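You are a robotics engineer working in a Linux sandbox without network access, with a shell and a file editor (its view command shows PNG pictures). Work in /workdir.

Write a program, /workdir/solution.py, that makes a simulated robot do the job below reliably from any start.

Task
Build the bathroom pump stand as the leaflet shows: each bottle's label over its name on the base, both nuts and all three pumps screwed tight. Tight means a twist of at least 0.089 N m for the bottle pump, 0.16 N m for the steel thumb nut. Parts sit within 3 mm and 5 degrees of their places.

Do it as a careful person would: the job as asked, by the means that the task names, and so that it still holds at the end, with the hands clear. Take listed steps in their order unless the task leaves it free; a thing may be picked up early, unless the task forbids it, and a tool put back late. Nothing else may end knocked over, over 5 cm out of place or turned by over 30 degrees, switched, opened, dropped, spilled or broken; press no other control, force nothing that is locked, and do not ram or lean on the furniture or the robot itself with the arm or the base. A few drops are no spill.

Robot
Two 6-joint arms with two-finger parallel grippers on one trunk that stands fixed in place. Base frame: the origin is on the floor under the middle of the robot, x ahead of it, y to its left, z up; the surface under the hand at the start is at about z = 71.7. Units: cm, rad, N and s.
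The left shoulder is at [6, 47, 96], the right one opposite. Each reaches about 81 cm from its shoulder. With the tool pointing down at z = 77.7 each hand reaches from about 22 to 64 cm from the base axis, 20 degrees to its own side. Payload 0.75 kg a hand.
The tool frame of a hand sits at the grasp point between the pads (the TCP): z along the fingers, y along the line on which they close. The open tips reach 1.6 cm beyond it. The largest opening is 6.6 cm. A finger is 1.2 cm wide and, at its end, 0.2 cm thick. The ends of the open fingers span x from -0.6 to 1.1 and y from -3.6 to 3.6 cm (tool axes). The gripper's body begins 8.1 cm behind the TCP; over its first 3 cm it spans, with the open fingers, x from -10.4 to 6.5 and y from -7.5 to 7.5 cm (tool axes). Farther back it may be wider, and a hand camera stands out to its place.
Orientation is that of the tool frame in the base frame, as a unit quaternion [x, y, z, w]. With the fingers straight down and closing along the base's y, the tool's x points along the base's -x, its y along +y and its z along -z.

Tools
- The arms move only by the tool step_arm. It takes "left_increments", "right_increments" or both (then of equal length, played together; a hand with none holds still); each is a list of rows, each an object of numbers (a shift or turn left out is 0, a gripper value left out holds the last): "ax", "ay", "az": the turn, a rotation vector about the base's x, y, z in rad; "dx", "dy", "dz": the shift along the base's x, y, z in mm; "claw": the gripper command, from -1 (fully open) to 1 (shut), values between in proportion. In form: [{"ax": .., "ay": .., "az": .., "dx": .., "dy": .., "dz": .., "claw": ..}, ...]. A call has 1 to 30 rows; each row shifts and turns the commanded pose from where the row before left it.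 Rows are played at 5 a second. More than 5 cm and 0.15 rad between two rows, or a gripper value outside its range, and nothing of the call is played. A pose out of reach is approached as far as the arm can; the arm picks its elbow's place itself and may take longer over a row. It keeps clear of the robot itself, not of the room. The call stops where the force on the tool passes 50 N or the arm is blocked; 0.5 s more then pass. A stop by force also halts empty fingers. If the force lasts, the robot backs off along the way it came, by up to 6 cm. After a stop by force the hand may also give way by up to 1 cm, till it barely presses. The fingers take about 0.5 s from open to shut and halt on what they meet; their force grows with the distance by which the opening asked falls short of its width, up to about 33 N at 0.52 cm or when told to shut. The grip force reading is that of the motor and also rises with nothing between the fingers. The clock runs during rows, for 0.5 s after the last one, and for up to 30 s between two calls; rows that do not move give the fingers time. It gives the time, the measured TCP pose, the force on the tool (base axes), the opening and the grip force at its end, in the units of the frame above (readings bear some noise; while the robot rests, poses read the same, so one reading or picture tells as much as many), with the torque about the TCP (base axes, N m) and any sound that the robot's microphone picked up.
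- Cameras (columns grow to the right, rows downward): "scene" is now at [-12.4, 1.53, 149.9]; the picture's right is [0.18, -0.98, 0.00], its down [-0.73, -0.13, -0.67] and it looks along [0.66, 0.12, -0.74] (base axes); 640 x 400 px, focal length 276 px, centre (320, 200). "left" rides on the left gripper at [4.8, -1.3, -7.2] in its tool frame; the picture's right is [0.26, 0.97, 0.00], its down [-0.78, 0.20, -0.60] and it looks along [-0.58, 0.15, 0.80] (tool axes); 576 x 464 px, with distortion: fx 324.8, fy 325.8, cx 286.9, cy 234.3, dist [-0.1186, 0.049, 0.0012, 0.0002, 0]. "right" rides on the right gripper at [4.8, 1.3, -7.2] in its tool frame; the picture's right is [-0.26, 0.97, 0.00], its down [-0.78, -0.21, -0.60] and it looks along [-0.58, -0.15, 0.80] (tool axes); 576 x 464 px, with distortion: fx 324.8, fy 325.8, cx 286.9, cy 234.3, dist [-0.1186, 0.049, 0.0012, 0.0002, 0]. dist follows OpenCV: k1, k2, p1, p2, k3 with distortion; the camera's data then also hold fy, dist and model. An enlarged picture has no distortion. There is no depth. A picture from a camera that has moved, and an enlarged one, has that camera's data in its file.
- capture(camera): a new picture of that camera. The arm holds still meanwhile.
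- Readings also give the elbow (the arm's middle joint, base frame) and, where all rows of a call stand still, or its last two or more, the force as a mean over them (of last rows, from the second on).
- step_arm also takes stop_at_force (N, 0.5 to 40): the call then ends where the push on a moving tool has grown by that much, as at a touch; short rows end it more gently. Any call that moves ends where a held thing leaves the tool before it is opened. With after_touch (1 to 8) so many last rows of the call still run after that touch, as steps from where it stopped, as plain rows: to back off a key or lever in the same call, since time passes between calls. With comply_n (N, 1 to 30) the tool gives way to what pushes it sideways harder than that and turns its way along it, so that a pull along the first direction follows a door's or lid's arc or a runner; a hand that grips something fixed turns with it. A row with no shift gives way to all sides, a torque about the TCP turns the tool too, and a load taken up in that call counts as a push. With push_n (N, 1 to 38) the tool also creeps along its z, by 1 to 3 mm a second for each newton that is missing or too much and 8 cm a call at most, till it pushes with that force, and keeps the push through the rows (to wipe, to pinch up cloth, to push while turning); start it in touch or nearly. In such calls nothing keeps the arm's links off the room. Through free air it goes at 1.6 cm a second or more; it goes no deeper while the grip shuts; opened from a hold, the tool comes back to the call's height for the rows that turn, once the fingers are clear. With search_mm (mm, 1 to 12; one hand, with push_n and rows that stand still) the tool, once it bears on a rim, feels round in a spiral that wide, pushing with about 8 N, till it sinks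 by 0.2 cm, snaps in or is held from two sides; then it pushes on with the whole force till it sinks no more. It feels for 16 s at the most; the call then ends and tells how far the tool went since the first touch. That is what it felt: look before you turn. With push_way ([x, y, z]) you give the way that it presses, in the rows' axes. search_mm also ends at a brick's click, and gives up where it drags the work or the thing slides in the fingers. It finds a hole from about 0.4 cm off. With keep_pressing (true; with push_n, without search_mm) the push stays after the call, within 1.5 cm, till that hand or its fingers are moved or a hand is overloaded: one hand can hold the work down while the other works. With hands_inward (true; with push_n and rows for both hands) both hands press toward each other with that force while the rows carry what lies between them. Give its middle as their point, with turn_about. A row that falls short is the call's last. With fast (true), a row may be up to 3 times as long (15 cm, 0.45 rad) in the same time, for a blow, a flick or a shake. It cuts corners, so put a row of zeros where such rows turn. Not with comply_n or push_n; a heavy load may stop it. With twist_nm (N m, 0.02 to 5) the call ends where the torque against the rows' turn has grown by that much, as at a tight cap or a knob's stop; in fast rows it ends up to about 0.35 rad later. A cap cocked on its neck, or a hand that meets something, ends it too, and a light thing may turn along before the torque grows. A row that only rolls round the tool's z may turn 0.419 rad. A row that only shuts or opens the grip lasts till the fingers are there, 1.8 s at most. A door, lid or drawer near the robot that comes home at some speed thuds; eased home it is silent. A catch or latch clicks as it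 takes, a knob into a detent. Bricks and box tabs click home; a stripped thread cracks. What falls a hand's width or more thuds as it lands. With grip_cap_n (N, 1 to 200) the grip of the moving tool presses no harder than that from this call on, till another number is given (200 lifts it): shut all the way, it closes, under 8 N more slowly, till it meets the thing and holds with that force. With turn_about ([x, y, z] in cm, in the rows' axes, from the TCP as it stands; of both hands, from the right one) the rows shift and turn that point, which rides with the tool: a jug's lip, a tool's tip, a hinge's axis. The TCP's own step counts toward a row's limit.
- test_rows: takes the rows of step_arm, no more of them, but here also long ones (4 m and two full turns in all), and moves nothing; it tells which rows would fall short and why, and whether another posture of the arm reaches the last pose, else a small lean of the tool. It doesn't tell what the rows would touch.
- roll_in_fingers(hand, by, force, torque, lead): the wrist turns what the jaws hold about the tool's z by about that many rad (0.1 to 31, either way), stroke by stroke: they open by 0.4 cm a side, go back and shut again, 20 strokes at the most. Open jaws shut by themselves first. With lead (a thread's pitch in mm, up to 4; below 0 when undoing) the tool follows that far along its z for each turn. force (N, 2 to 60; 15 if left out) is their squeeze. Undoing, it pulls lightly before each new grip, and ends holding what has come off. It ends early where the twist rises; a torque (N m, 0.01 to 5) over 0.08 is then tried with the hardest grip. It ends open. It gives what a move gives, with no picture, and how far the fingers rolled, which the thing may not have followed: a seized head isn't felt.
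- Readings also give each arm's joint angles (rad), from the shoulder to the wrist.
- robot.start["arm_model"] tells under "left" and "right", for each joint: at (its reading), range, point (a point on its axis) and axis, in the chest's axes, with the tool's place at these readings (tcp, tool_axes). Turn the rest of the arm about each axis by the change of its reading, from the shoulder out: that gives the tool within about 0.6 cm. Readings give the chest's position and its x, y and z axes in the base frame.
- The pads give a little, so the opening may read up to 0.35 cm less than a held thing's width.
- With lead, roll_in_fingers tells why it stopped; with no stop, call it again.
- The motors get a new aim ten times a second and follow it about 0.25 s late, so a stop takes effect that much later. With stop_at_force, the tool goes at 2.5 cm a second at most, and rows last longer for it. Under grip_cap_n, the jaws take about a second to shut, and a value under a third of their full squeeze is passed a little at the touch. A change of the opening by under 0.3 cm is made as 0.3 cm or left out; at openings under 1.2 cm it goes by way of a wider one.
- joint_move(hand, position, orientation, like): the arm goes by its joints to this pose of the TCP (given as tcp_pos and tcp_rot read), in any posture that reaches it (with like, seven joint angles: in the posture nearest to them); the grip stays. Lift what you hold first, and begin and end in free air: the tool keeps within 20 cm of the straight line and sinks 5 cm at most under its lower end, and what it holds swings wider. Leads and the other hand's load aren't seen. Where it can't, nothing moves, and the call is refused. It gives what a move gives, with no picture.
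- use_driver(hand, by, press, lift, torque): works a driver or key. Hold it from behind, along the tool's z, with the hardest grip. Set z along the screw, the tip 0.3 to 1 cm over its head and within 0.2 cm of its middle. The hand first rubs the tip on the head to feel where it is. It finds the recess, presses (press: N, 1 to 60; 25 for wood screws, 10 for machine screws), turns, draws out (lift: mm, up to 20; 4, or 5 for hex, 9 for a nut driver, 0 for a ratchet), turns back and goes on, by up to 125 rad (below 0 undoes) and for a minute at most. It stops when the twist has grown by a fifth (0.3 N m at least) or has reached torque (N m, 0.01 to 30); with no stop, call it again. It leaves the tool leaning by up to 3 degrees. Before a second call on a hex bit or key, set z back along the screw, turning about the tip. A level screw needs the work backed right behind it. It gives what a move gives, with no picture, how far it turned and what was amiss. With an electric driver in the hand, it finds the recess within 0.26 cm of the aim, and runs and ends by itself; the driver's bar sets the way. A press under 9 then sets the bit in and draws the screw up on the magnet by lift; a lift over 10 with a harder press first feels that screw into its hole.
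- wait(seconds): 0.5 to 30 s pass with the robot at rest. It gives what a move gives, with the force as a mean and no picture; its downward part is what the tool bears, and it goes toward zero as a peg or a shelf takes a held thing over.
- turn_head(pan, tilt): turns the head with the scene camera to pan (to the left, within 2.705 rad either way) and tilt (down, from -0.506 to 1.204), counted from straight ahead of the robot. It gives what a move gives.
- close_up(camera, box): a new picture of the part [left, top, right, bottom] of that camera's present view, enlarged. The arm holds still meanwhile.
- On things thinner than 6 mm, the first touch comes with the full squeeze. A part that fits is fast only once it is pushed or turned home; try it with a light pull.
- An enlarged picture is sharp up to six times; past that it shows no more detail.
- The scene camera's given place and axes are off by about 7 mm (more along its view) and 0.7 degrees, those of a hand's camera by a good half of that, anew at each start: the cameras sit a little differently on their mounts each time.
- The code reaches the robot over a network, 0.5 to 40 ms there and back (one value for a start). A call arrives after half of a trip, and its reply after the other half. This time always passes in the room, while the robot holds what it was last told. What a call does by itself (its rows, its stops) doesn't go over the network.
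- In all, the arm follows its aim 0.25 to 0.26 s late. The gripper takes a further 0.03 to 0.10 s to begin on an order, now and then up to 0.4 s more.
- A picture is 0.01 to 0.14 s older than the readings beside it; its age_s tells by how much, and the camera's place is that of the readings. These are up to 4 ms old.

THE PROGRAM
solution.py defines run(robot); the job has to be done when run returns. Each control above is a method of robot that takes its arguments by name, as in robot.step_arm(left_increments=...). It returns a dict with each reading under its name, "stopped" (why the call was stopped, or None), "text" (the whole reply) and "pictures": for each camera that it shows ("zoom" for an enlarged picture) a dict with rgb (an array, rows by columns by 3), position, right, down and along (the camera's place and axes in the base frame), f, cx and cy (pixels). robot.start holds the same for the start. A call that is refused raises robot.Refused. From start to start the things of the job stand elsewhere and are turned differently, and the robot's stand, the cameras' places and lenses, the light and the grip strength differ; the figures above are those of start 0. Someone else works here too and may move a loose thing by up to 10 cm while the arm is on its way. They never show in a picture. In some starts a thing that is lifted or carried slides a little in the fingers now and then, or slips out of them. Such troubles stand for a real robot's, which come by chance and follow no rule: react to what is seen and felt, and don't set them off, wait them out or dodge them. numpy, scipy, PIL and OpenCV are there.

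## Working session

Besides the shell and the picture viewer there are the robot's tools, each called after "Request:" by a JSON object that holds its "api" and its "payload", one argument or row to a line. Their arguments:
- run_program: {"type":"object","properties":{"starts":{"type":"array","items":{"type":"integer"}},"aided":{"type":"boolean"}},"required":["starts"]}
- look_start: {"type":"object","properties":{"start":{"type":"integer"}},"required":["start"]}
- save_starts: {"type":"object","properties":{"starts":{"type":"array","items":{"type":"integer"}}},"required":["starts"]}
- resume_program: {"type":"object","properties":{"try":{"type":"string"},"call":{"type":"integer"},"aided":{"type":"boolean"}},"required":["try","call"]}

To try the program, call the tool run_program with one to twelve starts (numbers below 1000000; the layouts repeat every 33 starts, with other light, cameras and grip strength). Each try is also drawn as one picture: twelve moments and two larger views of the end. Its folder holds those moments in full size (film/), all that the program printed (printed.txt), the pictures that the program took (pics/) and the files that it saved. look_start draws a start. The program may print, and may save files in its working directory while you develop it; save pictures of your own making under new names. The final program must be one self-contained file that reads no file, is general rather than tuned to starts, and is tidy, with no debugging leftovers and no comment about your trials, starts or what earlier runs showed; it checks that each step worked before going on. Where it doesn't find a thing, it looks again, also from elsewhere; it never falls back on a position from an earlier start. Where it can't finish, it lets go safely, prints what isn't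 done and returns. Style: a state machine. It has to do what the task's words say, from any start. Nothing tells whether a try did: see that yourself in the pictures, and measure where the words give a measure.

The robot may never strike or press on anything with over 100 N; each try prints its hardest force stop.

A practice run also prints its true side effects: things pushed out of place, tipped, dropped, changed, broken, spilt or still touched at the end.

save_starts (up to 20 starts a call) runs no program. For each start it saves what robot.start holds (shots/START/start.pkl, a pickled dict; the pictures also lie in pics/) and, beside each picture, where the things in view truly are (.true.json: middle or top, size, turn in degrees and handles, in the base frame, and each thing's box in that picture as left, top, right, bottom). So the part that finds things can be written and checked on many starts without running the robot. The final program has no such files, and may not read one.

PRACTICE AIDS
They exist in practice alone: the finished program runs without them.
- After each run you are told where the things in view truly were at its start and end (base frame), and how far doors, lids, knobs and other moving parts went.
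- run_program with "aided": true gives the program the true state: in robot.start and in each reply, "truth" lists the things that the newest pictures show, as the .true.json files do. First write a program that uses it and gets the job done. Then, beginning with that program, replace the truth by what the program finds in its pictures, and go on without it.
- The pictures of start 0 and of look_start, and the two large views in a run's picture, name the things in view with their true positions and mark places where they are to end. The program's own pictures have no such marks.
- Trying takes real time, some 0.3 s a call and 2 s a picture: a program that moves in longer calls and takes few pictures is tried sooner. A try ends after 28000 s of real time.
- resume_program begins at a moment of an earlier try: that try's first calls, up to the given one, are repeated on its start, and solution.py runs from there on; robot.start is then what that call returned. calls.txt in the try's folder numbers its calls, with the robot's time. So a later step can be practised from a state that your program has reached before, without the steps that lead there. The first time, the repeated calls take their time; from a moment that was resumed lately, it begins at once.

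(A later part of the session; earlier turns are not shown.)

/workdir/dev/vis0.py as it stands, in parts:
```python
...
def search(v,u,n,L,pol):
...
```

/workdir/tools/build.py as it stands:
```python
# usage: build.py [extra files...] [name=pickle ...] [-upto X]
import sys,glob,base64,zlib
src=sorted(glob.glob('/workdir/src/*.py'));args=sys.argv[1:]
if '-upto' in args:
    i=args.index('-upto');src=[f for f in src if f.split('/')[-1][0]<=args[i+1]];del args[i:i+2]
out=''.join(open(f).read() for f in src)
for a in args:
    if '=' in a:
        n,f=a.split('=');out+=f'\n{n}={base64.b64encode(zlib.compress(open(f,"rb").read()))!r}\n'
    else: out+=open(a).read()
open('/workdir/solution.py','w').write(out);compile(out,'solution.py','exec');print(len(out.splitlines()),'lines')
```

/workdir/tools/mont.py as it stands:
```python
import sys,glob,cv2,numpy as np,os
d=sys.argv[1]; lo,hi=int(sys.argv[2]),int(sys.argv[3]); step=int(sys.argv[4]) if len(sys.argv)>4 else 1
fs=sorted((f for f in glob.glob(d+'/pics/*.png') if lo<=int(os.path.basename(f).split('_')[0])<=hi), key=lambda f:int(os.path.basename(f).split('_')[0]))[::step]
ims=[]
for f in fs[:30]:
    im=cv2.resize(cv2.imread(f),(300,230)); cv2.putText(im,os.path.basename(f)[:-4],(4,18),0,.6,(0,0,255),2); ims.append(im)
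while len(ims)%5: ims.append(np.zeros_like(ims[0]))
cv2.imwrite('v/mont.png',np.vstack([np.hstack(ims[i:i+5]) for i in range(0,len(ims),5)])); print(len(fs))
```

Request:
{"api": "run_program", "payload": {
  "starts": [522,523,524,525,526,527,528,529,530,531,532,533],
  "aided": false
}}

```text
start 522: the program ran to its end; ended at 1276 s after 1193 calls; force stops 0; side effects: none; picture: runs/076_start522/film.png
truly, at the start (base frame, cm): pump stand base middle [44.9, 6.7, 79.2], turned 126.0 degrees; square shampoo bottle middle [59.1, 30.8, 79.0], turned -23.0 degrees; square conditioner bottle middle [48.5, 45.0, 79.0], turned -94.0 degrees; square body wash bottle middle [31.4, 31.8, 79.0], turned 24.0 degrees; collar plate middle [61.2, 8.4, 74.1], turned -95.0 degrees; bottle pump middle [42.0, -24.2, 73.7], turned -50.0 degrees; bottle pump middle [62.7, -40.0, 74.6], turned -148.0 degrees; bottle pump middle [34.7, -35.5, 73.9], turned -152.0 degrees; steel thumb nut middle [54.1, -9.0, 73.0], turned -27.0 degrees; steel thumb nut middle [39.8, -41.2, 73.0], turned -118.0 degrees; wooden pump holder middle [56.1, -29.8, 77.7], turned -73.0 degrees; wooden plate rest middle [61.2, 8.4, 73.1], turned -95.0 degrees
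truly, at the end (base frame, cm): pump stand base middle [35.5, 1.7, 79.2], turned 105.0 degrees; square shampoo bottle middle [37.0, -4.3, 79.8], turned 103.0 degrees; square conditioner bottle middle [35.5, 1.7, 79.8], turned 104.0 degrees; square body wash bottle middle [33.9, 7.7, 79.8], turned 104.0 degrees; collar plate middle [35.5, 1.6, 84.6], turned -75.0 degrees; bottle pump middle [34.6, 7.9, 82.5], turned 106.0 degrees; bottle pump middle [36.1, 1.9, 82.5], turned 107.0 degrees; bottle pump middle [37.7, -4.2, 82.5], turned 104.0 degrees; steel thumb nut middle [38.4, -9.5, 85.5], turned 68.0 degrees; steel thumb nut middle [32.5, 12.8, 85.5], turned -26.0 degrees
examine: the pump isn't where it was thought
grasp: the arm has no straight way to its aim
The pump stand is built.

start 523: the program ran to its end; ended at 1280 s after 1157 calls; force stops 0; side effects: none; picture: runs/076_start523/film.png
truly, at the start (base frame, cm): pump stand base middle [35.0, 12.5, 78.8], turned 82.0 degrees; square shampoo bottle middle [66.2, 32.9, 78.6], turned -9.0 degrees; square conditioner bottle middle [48.5, 34.0, 78.6], turned -180.0 degrees; square body wash bottle middle [31.1, 49.3, 78.6], turned -154.0 degrees; collar plate middle [48.7, 13.6, 73.7], turned -82.0 degrees; bottle pump middle [58.0, -34.5, 74.2], turned -149.0 degrees; bottle pump middle [44.5, -15.1, 73.4], turned -65.0 degrees; bottle pump middle [35.8, -29.0, 74.2], turned -139.0 degrees; steel thumb nut middle [34.8, -28.1, 72.6], turned -4.0 degrees; steel thumb nut middle [37.1, -43.1, 72.6], turned 134.0 degrees; wooden plate rest middle [48.7, 13.6, 72.7], turned -82.0 degrees; wooden pump holder middle [53.0, -27.5, 77.3], turned -79.0 degrees
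truly, at the end (base frame, cm): pump stand base middle [31.5, 14.1, 78.8], turned 71.0 degrees; square shampoo bottle middle [29.5, 8.2, 79.4], turned 70.0 degrees; square conditioner bottle middle [31.5, 14.1, 79.4], turned 70.0 degrees; square body wash bottle middle [33.5, 19.9, 79.4], turned 70.0 degrees; collar plate middle [31.5, 14.1, 84.2], turned -109.0 degrees; bottle pump middle [30.1, 8.0, 82.1], turned 71.0 degrees; bottle pump middle [34.2, 19.7, 82.1], turned 73.0 degrees; bottle pump middle [32.1, 13.9, 82.1], turned 71.0 degrees; steel thumb nut middle [35.3, 24.9, 85.1], turned 151.0 degrees; steel thumb nut middle [27.7, 3.2, 85.1], turned -163.0 degrees
The pump stand is built.

start 524: the program ran to its end; ended at 1693 s after 1646 calls; force stops 0; side effects: pumps holder was pushed out of place; picture: runs/076_start524/film.png
truly, at the start (base frame, cm): pump stand base middle [33.2, -4.6, 78.9], turned 82.0 degrees; square shampoo bottle middle [43.5, 25.9, 78.7], turned -146.0 degrees; square conditioner bottle middle [29.1, 26.5, 78.7], turned -26.0 degrees; square body wash bottle middle [58.6, 22.5, 78.7], turned 103.0 degrees; collar plate middle [47.3, 1.8, 73.8], turned -82.0 degrees; bottle pump middle [51.1, -48.4, 73.5], turned 107.0 degrees; bottle pump middle [55.8, -20.0, 73.2], turned -109.0 degrees; bottle pump middle [26.2, -32.6, 73.5], turned 98.0 degrees; steel thumb nut middle [30.1, -38.0, 72.7], turned 66.0 degrees; steel thumb nut middle [70.8, -32.4, 72.7], turned 174.0 degrees; wooden pump holder middle [54.7, -32.2, 77.4], turned -87.0 degrees; wooden plate rest middle [47.3, 1.8, 72.8], turned -82.0 degrees
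truly, at the end (base frame, cm): pump stand base middle [32.8, -4.7, 78.9], turned 83.0 degrees; square shampoo bottle middle [32.0, -10.8, 79.5], turned 81.0 degrees; square conditioner bottle middle [32.8, -4.7, 79.5], turned 81.0 degrees; square body wash bottle middle [33.6, 1.5, 79.5], turned 81.0 degrees; collar plate middle [32.8, -4.8, 84.3], turned -97.0 degrees; bottle pump middle [32.7, -10.9, 82.2], turned 84.0 degrees; bottle pump middle [33.5, -4.8, 82.2], turned 82.0 degrees; bottle pump middle [34.3, 1.4, 82.2], turned 83.0 degrees; steel thumb nut middle [31.3, -16.1, 85.2], turned 145.0 degrees; steel thumb nut middle [34.3, 6.7, 85.2], turned -177.0 degrees
grip: the fingers don't get to their place
set_down: the holder doesn't reach the table
set_down: the holder doesn't reach the table
grasp: stopped in row 7 (right hand): the held thing left the tool; the commanded pose is now the measured one
set_down: the holder doesn't reach the table
set_down: the holder doesn't reach the table
set_down: the holder doesn't reach the table
set_down: the holder doesn't reach the table
set_down: the holder doesn't reach the table
set_down: the holder doesn't reach the table
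set_down: the holder doesn't reach the table
set_down: the holder doesn't reach the table
set_down: the holder doesn't reach the table
set_down: the holder doesn't reach the table
examine: the holder isn't where it was thought
examine: the holder isn't where it was thought
examine: the holder isn't where it was thought
examine: the holder isn't where it was thought
Not done: the holder isn't back in its place

start 525: the program ran to its end; ended at 1136 s after 1082 calls; force stops 0; side effects: none; picture: runs/076_start525/film.png
truly, at the start (base frame, cm): pump stand base middle [38.7, -5.1, 79.2], turned -83.0 degrees; square shampoo bottle middle [45.8, 20.5, 79.0], turned -69.0 degrees; square conditioner bottle middle [46.1, 32.9, 79.0], turned -103.0 degrees; square body wash bottle middle [30.9, 11.9, 79.0], turned 28.0 degrees; collar plate middle [49.3, -0.2, 74.1], turned -100.0 degrees; bottle pump middle [33.2, -30.7, 73.5], turned 155.0 degrees; bottle pump middle [54.1, -30.0, 73.5], turned 92.0 degrees; bottle pump middle [39.2, -46.0, 73.8], turned 10.0 degrees; steel thumb nut middle [29.6, -5.6, 73.0], turned -154.0 degrees; steel thumb nut middle [58.3, -33.9, 73.0], turned 86.0 degrees; wooden pump holder middle [49.2, -37.4, 77.7], turned -91.0 degrees; wooden plate rest middle [49.3, -0.2, 73.1], turned -100.0 degrees
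truly, at the end (base frame, cm): pump stand base middle [38.6, -5.2, 79.2], turned -83.0 degrees; square shampoo bottle middle [37.8, 0.9, 79.8], turned -85.0 degrees; square conditioner bottle middle [38.6, -5.2, 79.8], turned -85.0 degrees; square body wash bottle middle [39.3, -11.4, 79.8], turned -85.0 degrees; collar plate middle [38.7, -5.3, 84.6], turned -83.0 degrees; bottle pump middle [37.2, 0.9, 82.5], turned -85.0 degrees; bottle pump middle [37.9, -5.3, 82.5], turned -84.0 degrees; bottle pump middle [38.6, -11.5, 82.5], turned -84.0 degrees; steel thumb nut middle [40.0, -16.6, 85.5], turned 109.0 degrees; steel thumb nut middle [37.2, 6.2, 85.5], turned -23.0 degrees
examine: the pump isn't where it was thought
The pump stand is built.

start 526: the program ran to its end; ended at 1153 s after 1122 calls; force stops 0; side effects: none; picture: runs/076_start526/film.png
truly, at the start (base frame, cm): pump stand base middle [43.4, -8.5, 79.5], turned -89.0 degrees; square shampoo bottle middle [49.0, 19.0, 79.3], turned 153.0 degrees; square conditioner bottle middle [47.0, 11.1, 79.3], turned 171.0 degrees; square body wash bottle middle [31.0, 8.1, 79.3], turned -172.0 degrees; collar plate middle [54.4, -10.2, 74.4], turned -91.0 degrees; bottle pump middle [36.0, -41.1, 74.0], turned -52.0 degrees; bottle pump middle [57.3, -33.5, 74.4], turned -4.0 degrees; bottle pump middle [41.6, -24.9, 73.8], turned -88.0 degrees; steel thumb nut middle [38.9, -28.1, 73.3], turned -31.0 degrees; steel thumb nut middle [55.1, -27.3, 73.3], turned 143.0 degrees; wooden pump holder middle [50.2, -42.4, 78.0], turned -94.0 degrees; wooden plate rest middle [54.4, -10.2, 73.4], turned -91.0 degrees; pump stand leaflet middle [72.5, -1.7, 85.8], turned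 -99.0 degrees
truly, at the end (base frame, cm): pump stand base middle [43.1, -8.5, 79.5], turned -88.0 degrees; square shampoo bottle middle [43.0, -2.3, 80.1], turned -90.0 degrees; square conditioner bottle middle [43.1, -8.5, 80.1], turned -90.0 degrees; square body wash bottle middle [43.3, -14.7, 80.1], turned -90.0 degrees; collar plate middle [43.1, -8.4, 84.9], turned 92.0 degrees; bottle pump middle [42.6, -14.7, 82.8], turned -90.0 degrees; bottle pump middle [42.3, -2.3, 82.8], turned -87.0 degrees; bottle pump middle [42.4, -8.5, 82.8], turned -90.0 degrees; steel thumb nut middle [43.5, -20.0, 85.8], turned -134.0 degrees; steel thumb nut middle [42.8, 3.0, 85.8], turned -72.0 degrees
examine: the pump isn't where it was thought
The pump stand is built.

start 527: the program ran to its end; ended at 1230 s after 1176 calls; force stops 0; side effects: none; picture: runs/076_start527/film.png
truly, at the start (base frame, cm): pump stand base middle [40.2, 7.0, 78.5], turned -96.0 degrees; square shampoo bottle middle [53.5, 29.1, 78.3], turned 180.0 degrees; square conditioner bottle middle [34.5, 25.5, 78.3], turned 94.0 degrees; square body wash bottle middle [49.0, 43.4, 78.3], turned 152.0 degrees; collar plate middle [53.8, 5.0, 73.4], turned -86.0 degrees; bottle pump middle [41.4, -40.3, 72.7], turned 164.0 degrees; bottle pump middle [28.1, -32.4, 72.8], turned -178.0 degrees; bottle pump middle [27.4, -22.3, 73.0], turned 138.0 degrees; steel thumb nut middle [36.1, -24.6, 72.3], turned 7.0 degrees; steel thumb nut middle [65.8, -28.0, 72.3], turned -168.0 degrees; wooden pump holder middle [47.1, -25.2, 77.0], turned -74.0 degrees; wooden plate rest middle [53.8, 5.0, 72.4], turned -86.0 degrees
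truly, at the end (base frame, cm): pump stand base middle [39.7, 7.0, 78.5], turned -99.0 degrees; square shampoo bottle middle [40.6, 13.1, 79.1], turned -100.0 degrees; square conditioner bottle middle [39.7, 7.0, 79.1], turned -100.0 degrees; square body wash bottle middle [38.8, 0.9, 79.1], turned -100.0 degrees; collar plate middle [39.8, 6.9, 83.9], turned -99.0 degrees; bottle pump middle [40.0, 13.2, 81.8], turned -98.0 degrees; bottle pump middle [38.1, 1.0, 81.8], turned -99.0 degrees; bottle pump middle [39.0, 7.1, 81.8], turned -98.0 degrees; steel thumb nut middle [38.0, -4.4, 84.8], turned -99.0 degrees; steel thumb nut middle [41.4, 18.4, 84.8], turned -173.0 degrees
grasp: stopped in row 8 (left hand): the held thing left the tool; the commanded pose is now the measured one
grasp: stopped in row 8 (right hand): the held thing left the tool; the commanded pose is now the measured one
The pump stand is built.

start 528: the program ran to its end; ended at 1373 s after 1247 calls; force stops 0; side effects: none; picture: runs/076_start528/film.png
truly, at the start (base frame, cm): pump stand base middle [29.8, 7.2, 78.6], turned -84.0 degrees; square shampoo bottle middle [28.3, 34.5, 78.4], turned -80.0 degrees; square conditioner bottle middle [38.4, 39.9, 78.4], turned 166.0 degrees; square body wash bottle middle [48.0, 53.6, 78.4], turned 44.0 degrees; collar plate middle [45.9, 11.8, 73.5], turned -69.0 degrees; bottle pump middle [57.9, -25.5, 74.0], turned -126.0 degrees; bottle pump middle [56.2, -11.7, 73.1], turned -173.0 degrees; bottle pump middle [34.5, -13.3, 72.9], turned 141.0 degrees; steel thumb nut middle [47.4, -40.6, 72.4], turned 93.0 degrees; steel thumb nut middle [30.1, -32.4, 72.4], turned -94.0 degrees; wooden pump holder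 middle [50.1, -17.8, 77.1], turned -83.0 degrees; wooden plate rest middle [45.9, 11.8, 72.5], turned -69.0 degrees; pump stand leaflet middle [68.9, 18.4, 84.9], turned -85.0 degrees
truly, at the end (base frame, cm): pump stand base middle [29.7, 7.3, 78.6], turned -84.0 degrees; square shampoo bottle middle [29.0, 13.4, 79.2], turned -85.0 degrees; square conditioner bottle middle [29.7, 7.3, 79.2], turned -85.0 degrees; square body wash bottle middle [30.4, 1.1, 79.2], turned -85.0 degrees; collar plate middle [29.7, 7.3, 84.0], turned -84.0 degrees; bottle pump middle [29.0, 7.2, 81.9], turned -84.0 degrees; bottle pump middle [29.7, 1.0, 81.9], turned -83.0 degrees; bottle pump middle [28.3, 13.4, 81.9], turned -83.0 degrees; steel thumb nut middle [28.5, 18.7, 84.9], turned 9.0 degrees; steel thumb nut middle [31.0, -4.1, 84.9], turned 159.0 degrees
grasp: the nut isn't where it was
The pump stand is built.

start 529: the program ran to its end; ended at 1292 s after 1243 calls; force stops 0; side effects: none; picture: runs/076_start529/film.png
truly, at the start (base frame, cm): pump stand base middle [27.5, 16.5, 77.9], turned 90.0 degrees; square shampoo bottle middle [50.3, 46.6, 77.7], turned 113.0 degrees; square conditioner bottle middle [38.0, 14.7, 77.7], turned 85.0 degrees; square body wash bottle middle [33.4, 35.5, 77.7], turned -136.0 degrees; collar plate middle [47.2, 3.0, 72.9], turned -85.0 degrees; bottle pump middle [30.5, -21.3, 72.9], turned -50.0 degrees; bottle pump middle [32.4, -1.2, 72.5], turned 38.0 degrees; bottle pump middle [25.2, -7.1, 72.5], turned -173.0 degrees; steel thumb nut middle [53.3, -12.8, 71.7], turned 59.0 degrees; steel thumb nut middle [29.6, -20.6, 71.7], turned -4.0 degrees; pump stand leaflet middle [66.5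, 13.4, 84.3], turned -88.0 degrees; wooden pump holder middle [51.7, -28.1, 76.4], turned -89.0 degrees; wooden plate rest middle [47.2, 3.0, 71.8], turned -85.0 degrees
truly, at the end (base frame, cm): pump stand base middle [27.3, 16.5, 77.9], turned 90.0 degrees; square shampoo bottle middle [27.3, 10.3, 78.5], turned 89.0 degrees; square conditioner bottle middle [27.3, 16.5, 78.5], turned 89.0 degrees; square body wash bottle middle [27.3, 22.7, 78.5], turned 89.0 degrees; collar plate middle [27.2, 16.5, 83.3], turned 90.0 degrees; bottle pump middle [28.0, 10.3, 81.2], turned 90.0 degrees; bottle pump middle [28.0, 16.5, 81.2], turned 93.0 degrees; bottle pump middle [28.0, 22.7, 81.2], turned 91.0 degrees; steel thumb nut middle [27.3, 28.0, 84.3], turned 142.0 degrees; steel thumb nut middle [27.3, 5.0, 84.3], turned 54.0 degrees
The pump stand is built.

start 530: the program ran to its end; ended at 1092 s after 1059 calls; force stops 0; side effects: none; picture: runs/076_start530/film.png
truly, at the start (base frame, cm): pump stand base middle [35.0, 0.1, 78.6], turned -76.0 degrees; square shampoo bottle middle [56.6, 28.4, 78.4], turned -92.0 degrees; square conditioner bottle middle [34.4, 19.8, 78.4], turned -53.0 degrees; square body wash bottle middle [44.9, 18.7, 78.4], turned -22.0 degrees; collar plate middle [54.6, -2.8, 73.6], turned -81.0 degrees; bottle pump middle [39.0, -17.8, 73.2], turned -19.0 degrees; bottle pump middle [31.9, -41.6, 73.0], turned 29.0 degrees; bottle pump middle [49.5, -52.9, 73.0], turned -51.0 degrees; steel thumb nut middle [51.5, -19.5, 72.4], turned 55.0 degrees; steel thumb nut middle [29.0, -55.4, 72.4], turned -160.0 degrees; wooden plate rest middle [54.6, -2.8, 72.5], turned -81.0 degrees; wooden pump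 holder middle [43.7, -42.5, 82.9], turned 75.0 degrees; pump stand leaflet middle [73.2, -15.1, 85.0], turned -109.0 degrees
truly, at the end (base frame, cm): pump stand base middle [35.0, 0.2, 78.6], turned -76.0 degrees; square shampoo bottle middle [33.6, 6.2, 79.2], turned -78.0 degrees; square conditioner bottle middle [35.0, 0.2, 79.2], turned -78.0 degrees; square body wash bottle middle [36.5, -5.8, 79.2], turned -77.0 degrees; collar plate middle [35.1, 0.1, 84.0], turned -77.0 degrees; bottle pump middle [32.9, 6.1, 81.9], turned -76.0 degrees; bottle pump middle [34.3, 0.1, 81.9], turned -77.0 degrees; bottle pump middle [35.8, -6.0, 81.9], turned -77.0 degrees; steel thumb nut middle [37.7, -11.0, 85.0], turned -33.0 degrees; steel thumb nut middle [32.3, 11.4, 85.0], turned 96.0 degrees; wooden pump holder middle [43.7, -42.5, 82.9], turned 75.0 degrees
The pump stand is built.

start 531: the program ran to its end; ended at 1219 s after 1200 calls; force stops 0; side effects: none; picture: runs/076_start531/film.png
truly, at the start (base frame, cm): pump stand base middle [33.9, 17.0, 79.4], turned -70.0 degrees; square shampoo bottle middle [71.8, 28.0, 79.1], turned 80.0 degrees; square conditioner bottle middle [55.9, 22.3, 79.1], turned -113.0 degrees; square body wash bottle middle [46.0, 43.7, 79.1], turned 170.0 degrees; collar plate middle [52.1, 3.9, 74.3], turned -97.0 degrees; bottle pump middle [42.5, -13.8, 73.9], turned 137.0 degrees; bottle pump middle [34.5, -27.8, 73.9], turned 85.0 degrees; bottle pump middle [35.7, -17.7, 73.9], turned 145.0 degrees; steel thumb nut middle [33.1, -18.0, 73.1], turned 45.0 degrees; steel thumb nut middle [38.7, -43.3, 73.1], turned 39.0 degrees; wooden plate rest middle [52.1, 3.9, 73.2], turned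 -97.0 degrees; wooden pump holder middle [48.0, -27.8, 77.8], turned -97.0 degrees
truly, at the end (base frame, cm): pump stand base middle [33.4, 17.5, 79.4], turned -69.0 degrees; square shampoo bottle middle [31.2, 23.3, 79.9], turned -70.0 degrees; square conditioner bottle middle [33.4, 17.5, 79.9], turned -70.0 degrees; square body wash bottle middle [35.6, 11.7, 79.9], turned -71.0 degrees; collar plate middle [33.5, 17.5, 84.7], turned 111.0 degrees; bottle pump middle [32.8, 17.3, 82.7], turned -68.0 degrees; bottle pump middle [30.6, 23.1, 82.7], turned -69.0 degrees; bottle pump middle [35.0, 11.5, 82.7], turned -68.0 degrees; steel thumb nut middle [37.5, 6.8, 85.7], turned -36.0 degrees; steel thumb nut middle [29.3, 28.3, 85.7], turned -98.0 degrees
The pump stand is built.

start 532: the program ran to its end; ended at 1261 s after 1175 calls; force stops 0; side effects: none; picture: runs/076_start532/film.png
truly, at the start (base frame, cm): pump stand base middle [33.7, 8.1, 78.5], turned 72.0 degrees; square shampoo bottle middle [43.3, 28.5, 78.2], turned 125.0 degrees; square conditioner bottle middle [51.3, 39.1, 78.2], turned 150.0 degrees; square body wash bottle middle [33.6, 37.1, 78.2], turned -92.0 degrees; collar plate middle [53.9, 9.8, 73.4], turned -76.0 degrees; bottle pump middle [39.8, 4.1, 73.0], turned 137.0 degrees; bottle pump middle [57.0, -6.2, 72.8], turned 82.0 degrees; bottle pump middle [37.7, -3.3, 73.0], turned 64.0 degrees; steel thumb nut middle [51.6, -44.0, 72.2], turned 97.0 degrees; steel thumb nut middle [51.0, -7.1, 72.2], turned 141.0 degrees; wooden plate rest middle [53.9, 9.8, 72.3], turned -76.0 degrees; wooden pump holder middle [61.0, -21.4, 76.9], turned -76.0 degrees
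truly, at the end (base frame, cm): pump stand base middle [31.0, 14.9, 78.5], turned 80.0 degrees; square shampoo bottle middle [29.9, 8.8, 79.0], turned 79.0 degrees; square conditioner bottle middle [31.0, 14.9, 79.0], turned 79.0 degrees; square body wash bottle middle [32.1, 21.0, 79.0], turned 79.0 degrees; collar plate middle [31.0, 14.8, 83.8], turned 80.0 degrees; bottle pump middle [32.8, 20.9, 81.8], turned 79.0 degrees; bottle pump middle [31.7, 14.8, 81.8], turned 80.0 degrees; bottle pump middle [30.6, 8.7, 81.8], turned 82.0 degrees; steel thumb nut middle [29.0, 3.6, 84.8], turned 170.0 degrees; steel thumb nut middle [33.0, 26.3, 84.8], turned -147.0 degrees
grasp: the fingers have met something
grasp: the fingers have met something
grasp: the pump isn't where it was
seat: the pump doesn't go in
The pump stand is built.

start 533: the program ran to its end; ended at 1066 s after 1044 calls; force stops 0; side effects: none; picture: runs/076_start533/film.png
truly, at the start (base frame, cm): pump stand base middle [27.2, -3.7, 79.5], turned -86.0 degrees; square shampoo bottle middle [44.2, 42.6, 79.3], turned 11.0 degrees; square conditioner bottle middle [38.6, 14.4, 79.3], turned 34.0 degrees; square body wash bottle middle [41.0, 22.4, 79.3], turned 8.0 degrees; collar plate middle [52.9, 3.3, 74.4], turned -69.0 degrees; bottle pump middle [37.8, -12.0, 73.9], turned 68.0 degrees; bottle pump middle [32.4, -38.4, 74.1], turned 5.0 degrees; bottle pump middle [33.1, -30.7, 74.1], turned 51.0 degrees; steel thumb nut middle [55.5, -47.1, 73.3], turned 109.0 degrees; steel thumb nut middle [57.6, -13.6, 73.3], turned -55.0 degrees; wooden pump holder middle [49.7, -30.1, 78.0], turned -88.0 degrees; wooden plate rest middle [52.9, 3.3, 73.4], turned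 -69.0 degrees; pump stand leaflet middle [72.3, -7.8, 85.9], turned -87.0 degrees
truly, at the end (base frame, cm): pump stand base middle [27.0, -3.8, 79.5], turned -87.0 degrees; square shampoo bottle middle [26.7, 2.4, 80.1], turned -89.0 degrees; square conditioner bottle middle [27.0, -3.8, 80.1], turned -88.0 degrees; square body wash bottle middle [27.3, -10.0, 80.1], turned -89.0 degrees; collar plate middle [27.0, -3.9, 84.9], turned -87.0 degrees; bottle pump middle [26.0, 2.3, 82.8], turned -89.0 degrees; bottle pump middle [26.6, -10.1, 82.8], turned -85.0 degrees; bottle pump middle [26.3, -3.9, 82.8], turned -88.0 degrees; steel thumb nut middle [27.6, -15.3, 85.8], turned 15.0 degrees; steel thumb nut middle [26.4, 7.6, 85.8], turned -31.0 degrees
The pump stand is built.
```

```bash
cd /workdir; for d in runs/0[4-7]*_start*; do n=${d##*start}; [ $((n % 33)) = 29 ] && echo $d $(tail -1 $d/printed.txt | cut -c1-150) $(grep -c "holder doesn't reach" $d/trace.txt 2>/dev/null); done; grep -l "holder doesn't reach" runs/0[4-7]*/trace.txt
```

```text
runs/045_start29 calls 1199 clock 1218 cpu 101 mishaps 3 PRINT The pump stand is built. 0
runs/048_start62 calls 1136 clock 1207 cpu 133 mishaps 1 PRINT The pump stand is built. 0
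runs/049_start95 calls 649 clock 690 cpu 86 mishaps 4 PRINT Not done: the nut isn't in place; the pump isn't in place; the pump isn't in place; the pump isn't in place 0
runs/050_start95 calls 1187 clock 1270 cpu 139 mishaps 1 PRINT The pump stand is built. 0
runs/053_start359 calls 553 clock 647 cpu 86 mishaps 2 PRINT Not done: the nut isn't in place; the pump isn't in place; the pump isn't in place; the pump isn't in place 0
runs/054_start359 calls 550 clock 602 cpu 69 mishaps 1 PRINT Not done: the nut isn't in place; the pump isn't in place; the pump isn't in place; the pump isn't in place 0
runs/056_start392 calls 1180 clock 1264 cpu 111 mishaps 1 PRINT The pump stand is built. 0
runs/058_start425 calls 1138 clock 1189 cpu 111 mishaps 0 PRINT The pump stand is built. 0
runs/069_start458 calls 1151 clock 1223 cpu 122 mishaps 2 PRINT The pump stand is built. 0
runs/072_start491 calls 1190 clock 1179 cpu 97 mishaps 2 PRINT The pump stand is built. 0
runs/076_start524 Not done: the holder isn't back in its place
```

View /workdir/runs/076_start524/film.png

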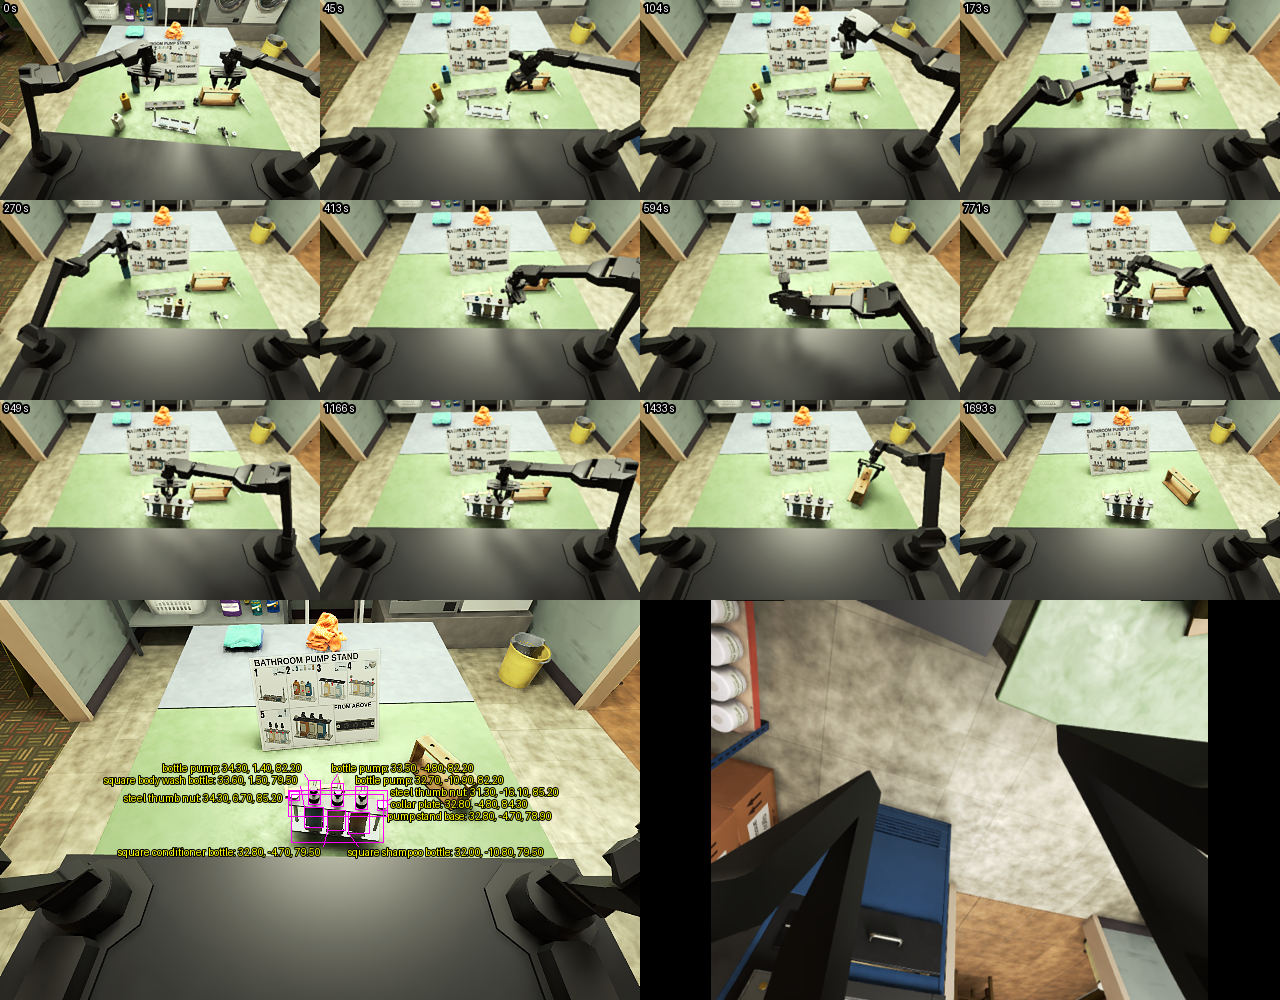

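```bash
cd /workdir && awk '$2>1185 && $2<1330 {printf "%s:%s:%s ", $1,$2,substr($4,1,1)}' runs/076_start524/calls.txt; ls runs/076_start524/pics/*.png | sed 's/.*\///; s/_.*//' | sort -n | tail -1; python3 tools/mont.py runs/076_start524 1330 1420
```

```text
1139:1185.2:s 1140:1186.9:s 1141:1187.6:s 1142:1188.9:s 1143:1189.6:s 1144:1190.3:s 1145:1191.2:s 1146:1192.1:s 1147:1193.2:s 1148:1194.4:s 1149:1195.5:s 1150:1196.6:s 1151:1197.3:s 1152:1198.0:s 1153:1199.0:s 1154:1200.7:s 1155:1200.7:c 1156:1200.8:c 1157:1204.2:s 1158:1204.2:c 1159:1204.2:c 1160:1206.7:s 1161:1208.0:s 1162:1208.9:s 1163:1209.8:s 1164:1211.1:s 1165:1212.0:s 1166:1213.2:s 1167:1214.3:s 1168:1215.3:s 1169:1216.0:s 1170:1217.0:s 1171:1218.7:s 1172:1218.7:c 1173:1218.7:c 1174:1222.4:s 1175:1222.5:c 1176:1222.5:c 1177:1224.9:s 1178:1226.4:s 1179:1227.7:s 1180:1228.7:s 1181:1229.8:s 1182:1230.9:s 1183:1231.6:s 1184:1232.3:s 1185:1233.0:s 1186:1233.8:s 1187:1234.5:s 1188:1235.4:s 1189:1237.1:s 1190:1237.2:c 1191:1237.2:c 1192:1240.9:s 1193:1240.9:c 1194:1240.9:c 1195:1243.3:s 1196:1244.8:s 1197:1246.1:s 1198:1247.3:s 1199:1248.0:s 1200:1248.7:s 1201:1249.8:s 1202:1250.5:s 1203:1251.2:s 1204:1252.0:s 1205:1252.8:s 1206:1253.5:s 1207:1254.2:s 1208:1254.9:s 1209:1255.6:s 1210:1256.3:s 1211:1257.3:s 1212:1259.0:s 1213:1259.0:c 1214:1259.0:c 1215:1259.8:c 1216:1259.8:c 1217:1259.8:c 1218:1259.8:c 1219:1259.9:c 1220:1259.9:c 1221:1261.2:s 1222:1264.0:s 1223:1264.0:c 1224:1265.4:s 1225:1266.3:s 1226:1267.9:s 1227:1268.8:s 1228:1269.7:s 1229:1270.6:s 1230:1271.5:s 1231:1273.0:s 1232:1275.1:s 1233:1275.1:c 1234:1278.7:s 1235:1278.7:c 1236:1280.2:s 1237:1281.1:s 1238:1282.1:s 1239:1283.0:s 1240:1284.3:s 1241:1286.0:s 1242:1286.0:c 1243:1286.1:c 1244:1286.1:c 1245:1286.1:c 1246:1286.2:c 1247:1286.2:c 1248:1286.6:c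 1249:1288.0:s 1250:1288.0:c 1251:1289.6:s 1252:1290.5:s 1253:1291.4:s 1254:1292.5:s 1255:1294.3:s 1256:1294.3:c 1257:1294.3:c 1258:1294.3:c 1259:1294.4:c 1260:1294.4:c 1261:1294.4:c 1262:1294.8:c 1263:1300.4:s 1264:1300.4:c 1265:1302.1:s 1266:1303.0:s 1267:1304.2:s 1268:1304.9:s 1269:1305.8:s 1270:1307.5:s 1271:1309.3:s 1272:1309.3:c 1273:1311.2:s 1274:1311.2:c 1275:1312.1:s 1276:1315.6:s 1277:1315.6:c 1278:1317.0:s 1279:1318.5:s 1280:1319.9:s 1281:1322.1:s 1282:1323.0:s 1283:1325.3:s 1284:1325.4:c 1285:1325.4:c 1286:1325.4:c 1287:1325.4:c 1288:1325.5:c 1289:1325.5:c 1290:1328.5:s 1291:1328.5:c 1710
35
```

View /workdir/v/mont.png

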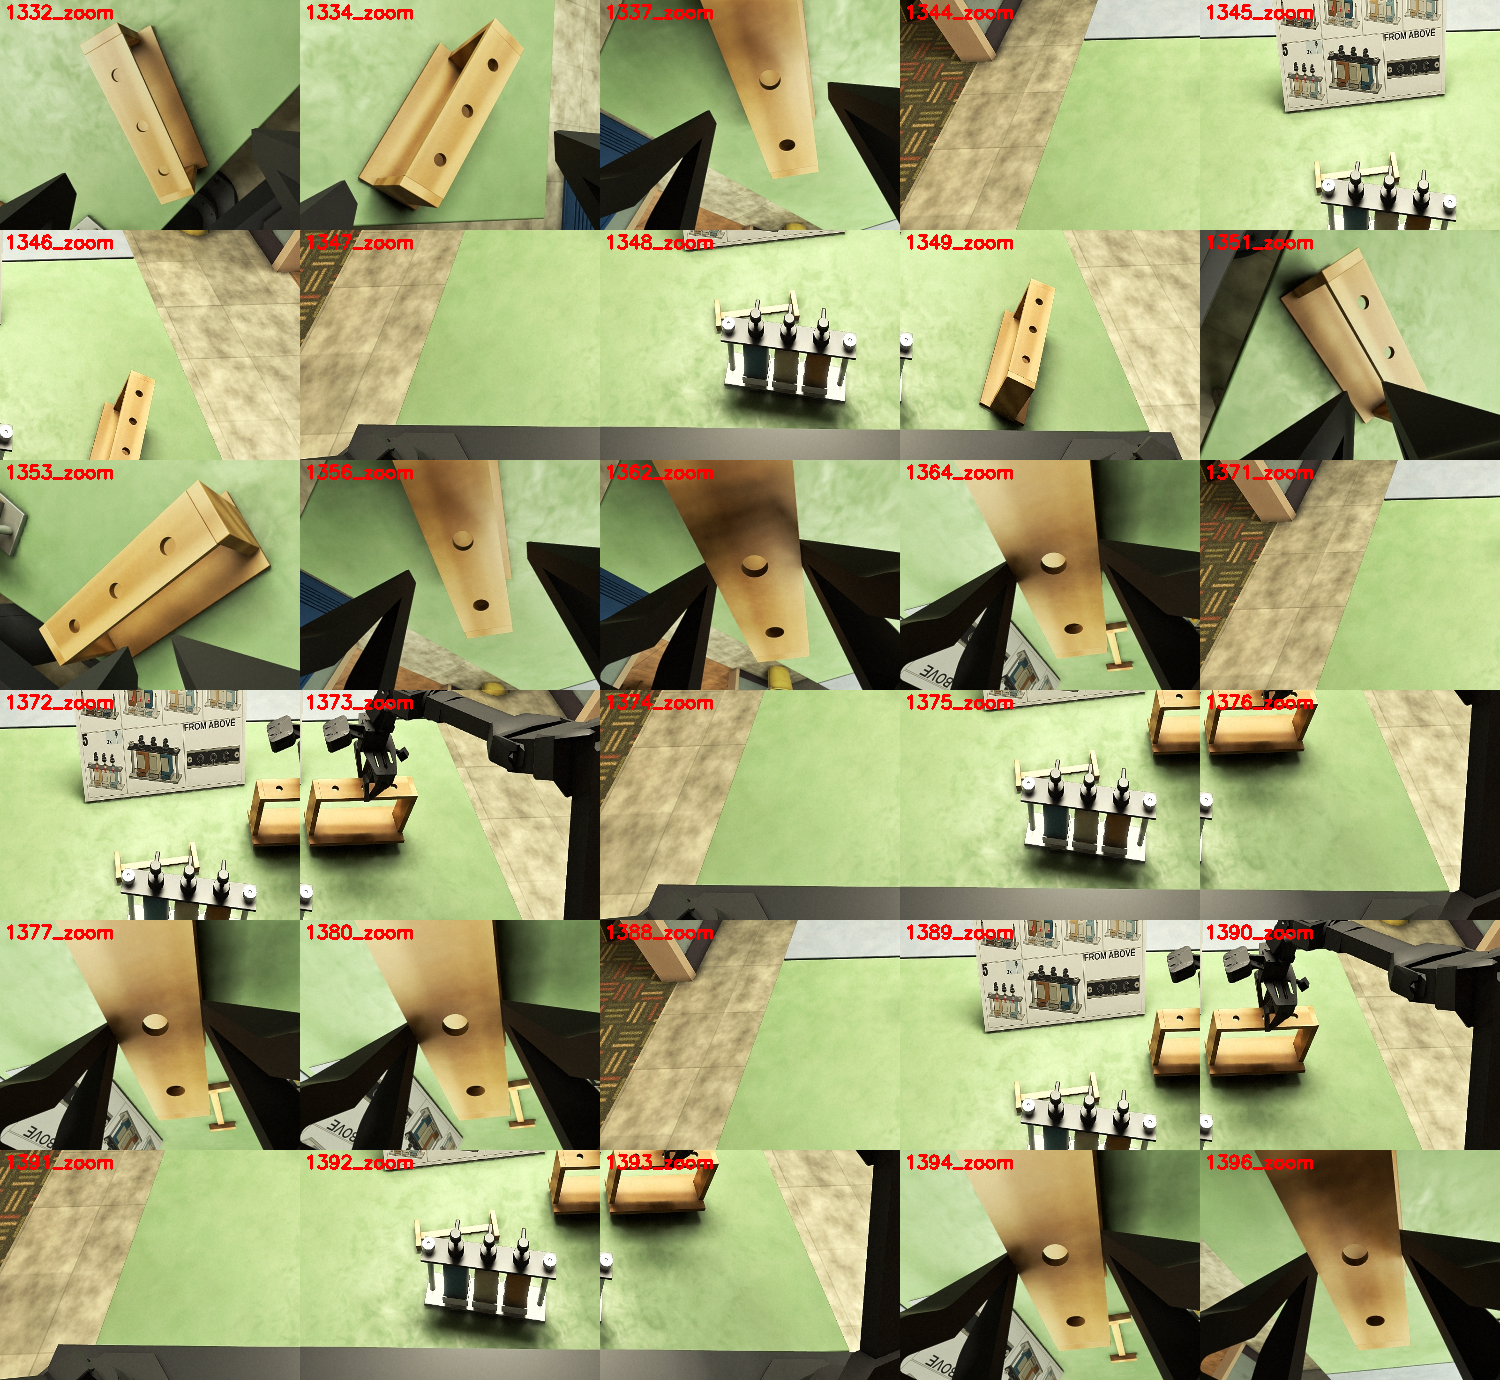

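```bash
cd /workdir && python3 - <<'E'
import glob,re,os,numpy as np,collections
res=collections.defaultdict(list)
for d in sorted(glob.glob('runs/0[5-7][0-9]_start*')):
    if not os.path.exists(d+'/trace.txt'): continue
    cur=None
    for l in open(d+'/trace.txt'):
        w=l.split()
        if len(w)>3 and w[2]=='SET_DOWN': cur=re.sub(r'\d','',w[3])
        elif cur and len(w)>3 and w[2]=='press':
            m=re.search(r'd\[\s*(\S+)\s+(\S+)\s+([^|]+)\|.*F\[(.*)\]',l); res[cur].append((float(m[3]),d[5:],m[4].split(',')[2])); cur=None
for k,v in res.items():
    z=np.array([a for a,*_ in v]); print(k,len(v),np.percentile(z,[0,10,50,90,100]).round(2),sorted(v)[-4:])
E
python3 tools/build.py dev/trace.py
```

```text
pump 270 [-0.12  0.14  0.3   0.45  0.78] [(0.59, '054_start358', ' 19.6'), (0.67, '065_start404', ' 10.2'), (0.78, '052_start344', ' 14.3'), (0.78, '052_start344', ' 15.0')]
body 17 [0.08 0.1  0.19 0.29 0.34] [(0.27, '075_start576', ' 19.5'), (0.28, '051_start180', ' 10.0'), (0.31, '075_start543', ' 11.0'), (0.34, '055_start381', ' 2.8')]
conditioner 6 [0.17 0.18 0.23 0.26 0.28] [(0.22, '054_start345', ' 11.2'), (0.24, '051_start180', ' 10.5'), (0.24, '070_start477', ' 13.4'), (0.28, '051_start180', ' 18.0')]
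holder 124 [0.08 0.19 0.3  0.45 0.66] [(0.49, '075_start520', ' 10.8'), (0.58, '050_start95', ' 6.4'), (0.64, '056_start392', ' 8.5'), (0.66, '054_start359', ' 10.9')]
nut 45 [0.04 0.14 0.23 0.28 0.33] [(0.29, '053_start349', ' 4.0'), (0.29, '075_start514', ' 4.9'), (0.31, '050_start136', ' 7.0'), (0.33, '050_start190', ' 8.5')]
plate 7 [0.12 0.18 0.29 0.38 0.43] [(0.29, '051_start258', ' 7.8'), (0.29, '072_start489', ' 4.6'), (0.35, '051_start225', ' 4.2'), (0.43, '051_start291', ' 1.9')]
shampoo 1 [0.1 0.1 0.1 0.1 0.1] [(0.1, '051_start225', ' 2.3')]
3268 lines
```

Request:
{"api": "run_program", "payload": {
  "starts": [524,557,590,623],
  "aided": true
}}

```text
start 524: the program ran to its end; ended at 1281 s after 1232 calls; force stops 0; side effects: none; picture: runs/077_start524/film.png
truly, at the start (base frame, cm): pump stand base middle [33.2, -4.6, 78.9], turned 82.0 degrees; square shampoo bottle middle [43.5, 25.9, 78.7], turned -146.0 degrees; square conditioner bottle middle [29.1, 26.5, 78.7], turned -26.0 degrees; square body wash bottle middle [58.6, 22.5, 78.7], turned 103.0 degrees; collar plate middle [47.3, 1.8, 73.8], turned -82.0 degrees; bottle pump middle [51.1, -48.4, 73.5], turned 107.0 degrees; bottle pump middle [55.8, -20.0, 73.2], turned -109.0 degrees; bottle pump middle [26.2, -32.6, 73.5], turned 98.0 degrees; steel thumb nut middle [30.1, -38.0, 72.7], turned 66.0 degrees; steel thumb nut middle [70.8, -32.4, 72.7], turned 174.0 degrees; wooden pump holder middle [54.7, -32.2, 77.4], turned -87.0 degrees; wooden plate rest middle [47.3, 1.8, 72.8], turned -82.0 degrees
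truly, at the end (base frame, cm): pump stand base middle [33.1, -4.6, 78.9], turned 82.0 degrees; square shampoo bottle middle [32.2, -10.7, 79.5], turned 80.0 degrees; square conditioner bottle middle [33.1, -4.6, 79.5], turned 80.0 degrees; square body wash bottle middle [34.1, 1.5, 79.5], turned 81.0 degrees; collar plate middle [33.2, -4.6, 84.3], turned -98.0 degrees; bottle pump middle [32.9, -10.8, 82.2], turned 83.0 degrees; bottle pump middle [34.7, 1.5, 82.2], turned 83.0 degrees; bottle pump middle [33.8, -4.7, 82.2], turned 82.0 degrees; steel thumb nut middle [31.5, -15.9, 85.2], turned 140.0 degrees; steel thumb nut middle [34.8, 6.8, 85.2], turned -109.0 degrees
calls 1232 clock 1280 cpu 110 mishaps 1 PRINT The pump stand is built.

start 557: the program ran to its end; ended at 1249 s after 1168 calls; force stops 0; side effects: none; picture: runs/077_start557/film.png
truly, at the start (base frame, cm): pump stand base middle [33.2, -4.6, 78.9], turned 82.0 degrees; square shampoo bottle middle [43.5, 25.9, 78.7], turned -146.0 degrees; square conditioner bottle middle [29.1, 26.5, 78.7], turned -26.0 degrees; square body wash bottle middle [58.6, 22.5, 78.7], turned 103.0 degrees; collar plate middle [47.3, 1.8, 73.8], turned -82.0 degrees; bottle pump middle [51.1, -48.4, 73.5], turned 107.0 degrees; bottle pump middle [55.8, -20.0, 73.2], turned -109.0 degrees; bottle pump middle [26.2, -32.6, 73.5], turned 98.0 degrees; steel thumb nut middle [30.1, -38.0, 72.7], turned 66.0 degrees; steel thumb nut middle [70.8, -32.4, 72.7], turned 174.0 degrees; wooden pump holder middle [54.7, -32.2, 77.4], turned -87.0 degrees; wooden plate rest middle [47.3, 1.8, 72.8], turned -82.0 degrees
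truly, at the end (base frame, cm): pump stand base middle [33.1, -4.6, 78.9], turned 82.0 degrees; square shampoo bottle middle [32.2, -10.8, 79.5], turned 81.0 degrees; square conditioner bottle middle [33.1, -4.6, 79.5], turned 81.0 degrees; square body wash bottle middle [33.9, 1.5, 79.5], turned 81.0 degrees; collar plate middle [33.0, -4.7, 84.3], turned -98.0 degrees; bottle pump middle [32.9, -10.9, 82.2], turned 83.0 degrees; bottle pump middle [34.6, 1.4, 82.2], turned 83.0 degrees; bottle pump middle [33.7, -4.7, 82.2], turned 83.0 degrees; steel thumb nut middle [31.5, -16.0, 85.2], turned 165.0 degrees; steel thumb nut middle [34.6, 6.8, 85.2], turned -136.0 degrees
calls 1168 clock 1248 cpu 126 mishaps 0 PRINT The pump stand is built.

start 590: the program ran to its end; ended at 1262 s after 1216 calls; force stops 0; side effects: none; picture: runs/077_start590/film.png
truly, at the start (base frame, cm): pump stand base middle [33.2, -4.6, 78.9], turned 82.0 degrees; square shampoo bottle middle [43.5, 25.9, 78.7], turned -145.0 degrees; square conditioner bottle middle [29.1, 26.5, 78.7], turned -26.0 degrees; square body wash bottle middle [58.6, 22.5, 78.7], turned 103.0 degrees; collar plate middle [47.3, 1.8, 73.8], turned -82.0 degrees; bottle pump middle [51.1, -48.4, 73.5], turned 107.0 degrees; bottle pump middle [56.0, -19.4, 73.5], turned -109.0 degrees; bottle pump middle [26.3, -32.6, 73.5], turned 98.0 degrees; steel thumb nut middle [30.1, -38.0, 72.7], turned 66.0 degrees; steel thumb nut middle [70.9, -32.4, 72.7], turned 174.0 degrees; wooden pump holder middle [54.8, -32.2, 77.4], turned -87.0 degrees; wooden plate rest middle [47.3, 1.8, 72.8], turned -82.0 degrees
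truly, at the end (base frame, cm): pump stand base middle [33.0, -4.8, 78.9], turned 81.0 degrees; square shampoo bottle middle [32.1, -10.9, 79.5], turned 80.0 degrees; square conditioner bottle middle [33.0, -4.8, 79.5], turned 80.0 degrees; square body wash bottle middle [34.0, 1.3, 79.5], turned 80.0 degrees; collar plate middle [33.1, -4.9, 84.3], turned -99.0 degrees; bottle pump middle [32.8, -11.0, 82.2], turned 82.0 degrees; bottle pump middle [34.7, 1.3, 82.2], turned 83.0 degrees; bottle pump middle [33.7, -4.9, 82.2], turned 81.0 degrees; steel thumb nut middle [31.2, -16.1, 85.2], turned 140.0 degrees; steel thumb nut middle [34.8, 6.6, 85.2], turned -111.0 degrees
calls 1216 clock 1261 cpu 95 mishaps 3 PRINT The pump stand is built.

start 623: the program ran to its end; ended at 1198 s after 1184 calls; force stops 0; side effects: none; picture: runs/077_start623/film.png
truly, at the start (base frame, cm): pump stand base middle [33.2, -4.6, 78.9], turned 82.0 degrees; square shampoo bottle middle [43.5, 25.9, 78.7], turned -146.0 degrees; square conditioner bottle middle [29.1, 26.5, 78.7], turned -26.0 degrees; square body wash bottle middle [58.6, 22.5, 78.7], turned 103.0 degrees; collar plate middle [47.3, 1.8, 73.8], turned -82.0 degrees; bottle pump middle [51.1, -48.4, 73.5], turned 107.0 degrees; bottle pump middle [56.0, -19.4, 73.5], turned -109.0 degrees; bottle pump middle [26.2, -32.6, 73.5], turned 98.0 degrees; steel thumb nut middle [30.1, -38.0, 72.7], turned 66.0 degrees; steel thumb nut middle [70.8, -32.4, 72.7], turned 174.0 degrees; wooden plate rest middle [47.3, 1.8, 72.8], turned -82.0 degrees; wooden pump holder middle [54.7, -32.2, 77.4], turned -87.0 degrees; pump stand leaflet middle [75.9, 1.0, 85.2], turned -82.0 degrees
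truly, at the end (base frame, cm): pump stand base middle [32.6, -4.6, 78.9], turned 73.0 degrees; square shampoo bottle middle [30.8, -10.5, 79.5], turned 72.0 degrees; square conditioner bottle middle [32.6, -4.6, 79.5], turned 72.0 degrees; square body wash bottle middle [34.3, 1.3, 79.5], turned 72.0 degrees; collar plate middle [32.6, -4.6, 84.3], turned -107.0 degrees; bottle pump middle [31.4, -10.7, 82.2], turned 73.0 degrees; bottle pump middle [35.0, 1.1, 82.2], turned 73.0 degrees; bottle pump middle [33.2, -4.8, 82.2], turned 73.0 degrees; steel thumb nut middle [29.2, -15.6, 85.2], turned 120.0 degrees; steel thumb nut middle [35.9, 6.4, 85.2], turned -120.0 degrees
calls 1184 clock 1198 cpu 107 mishaps 2 PRINT The pump stand is built.
```

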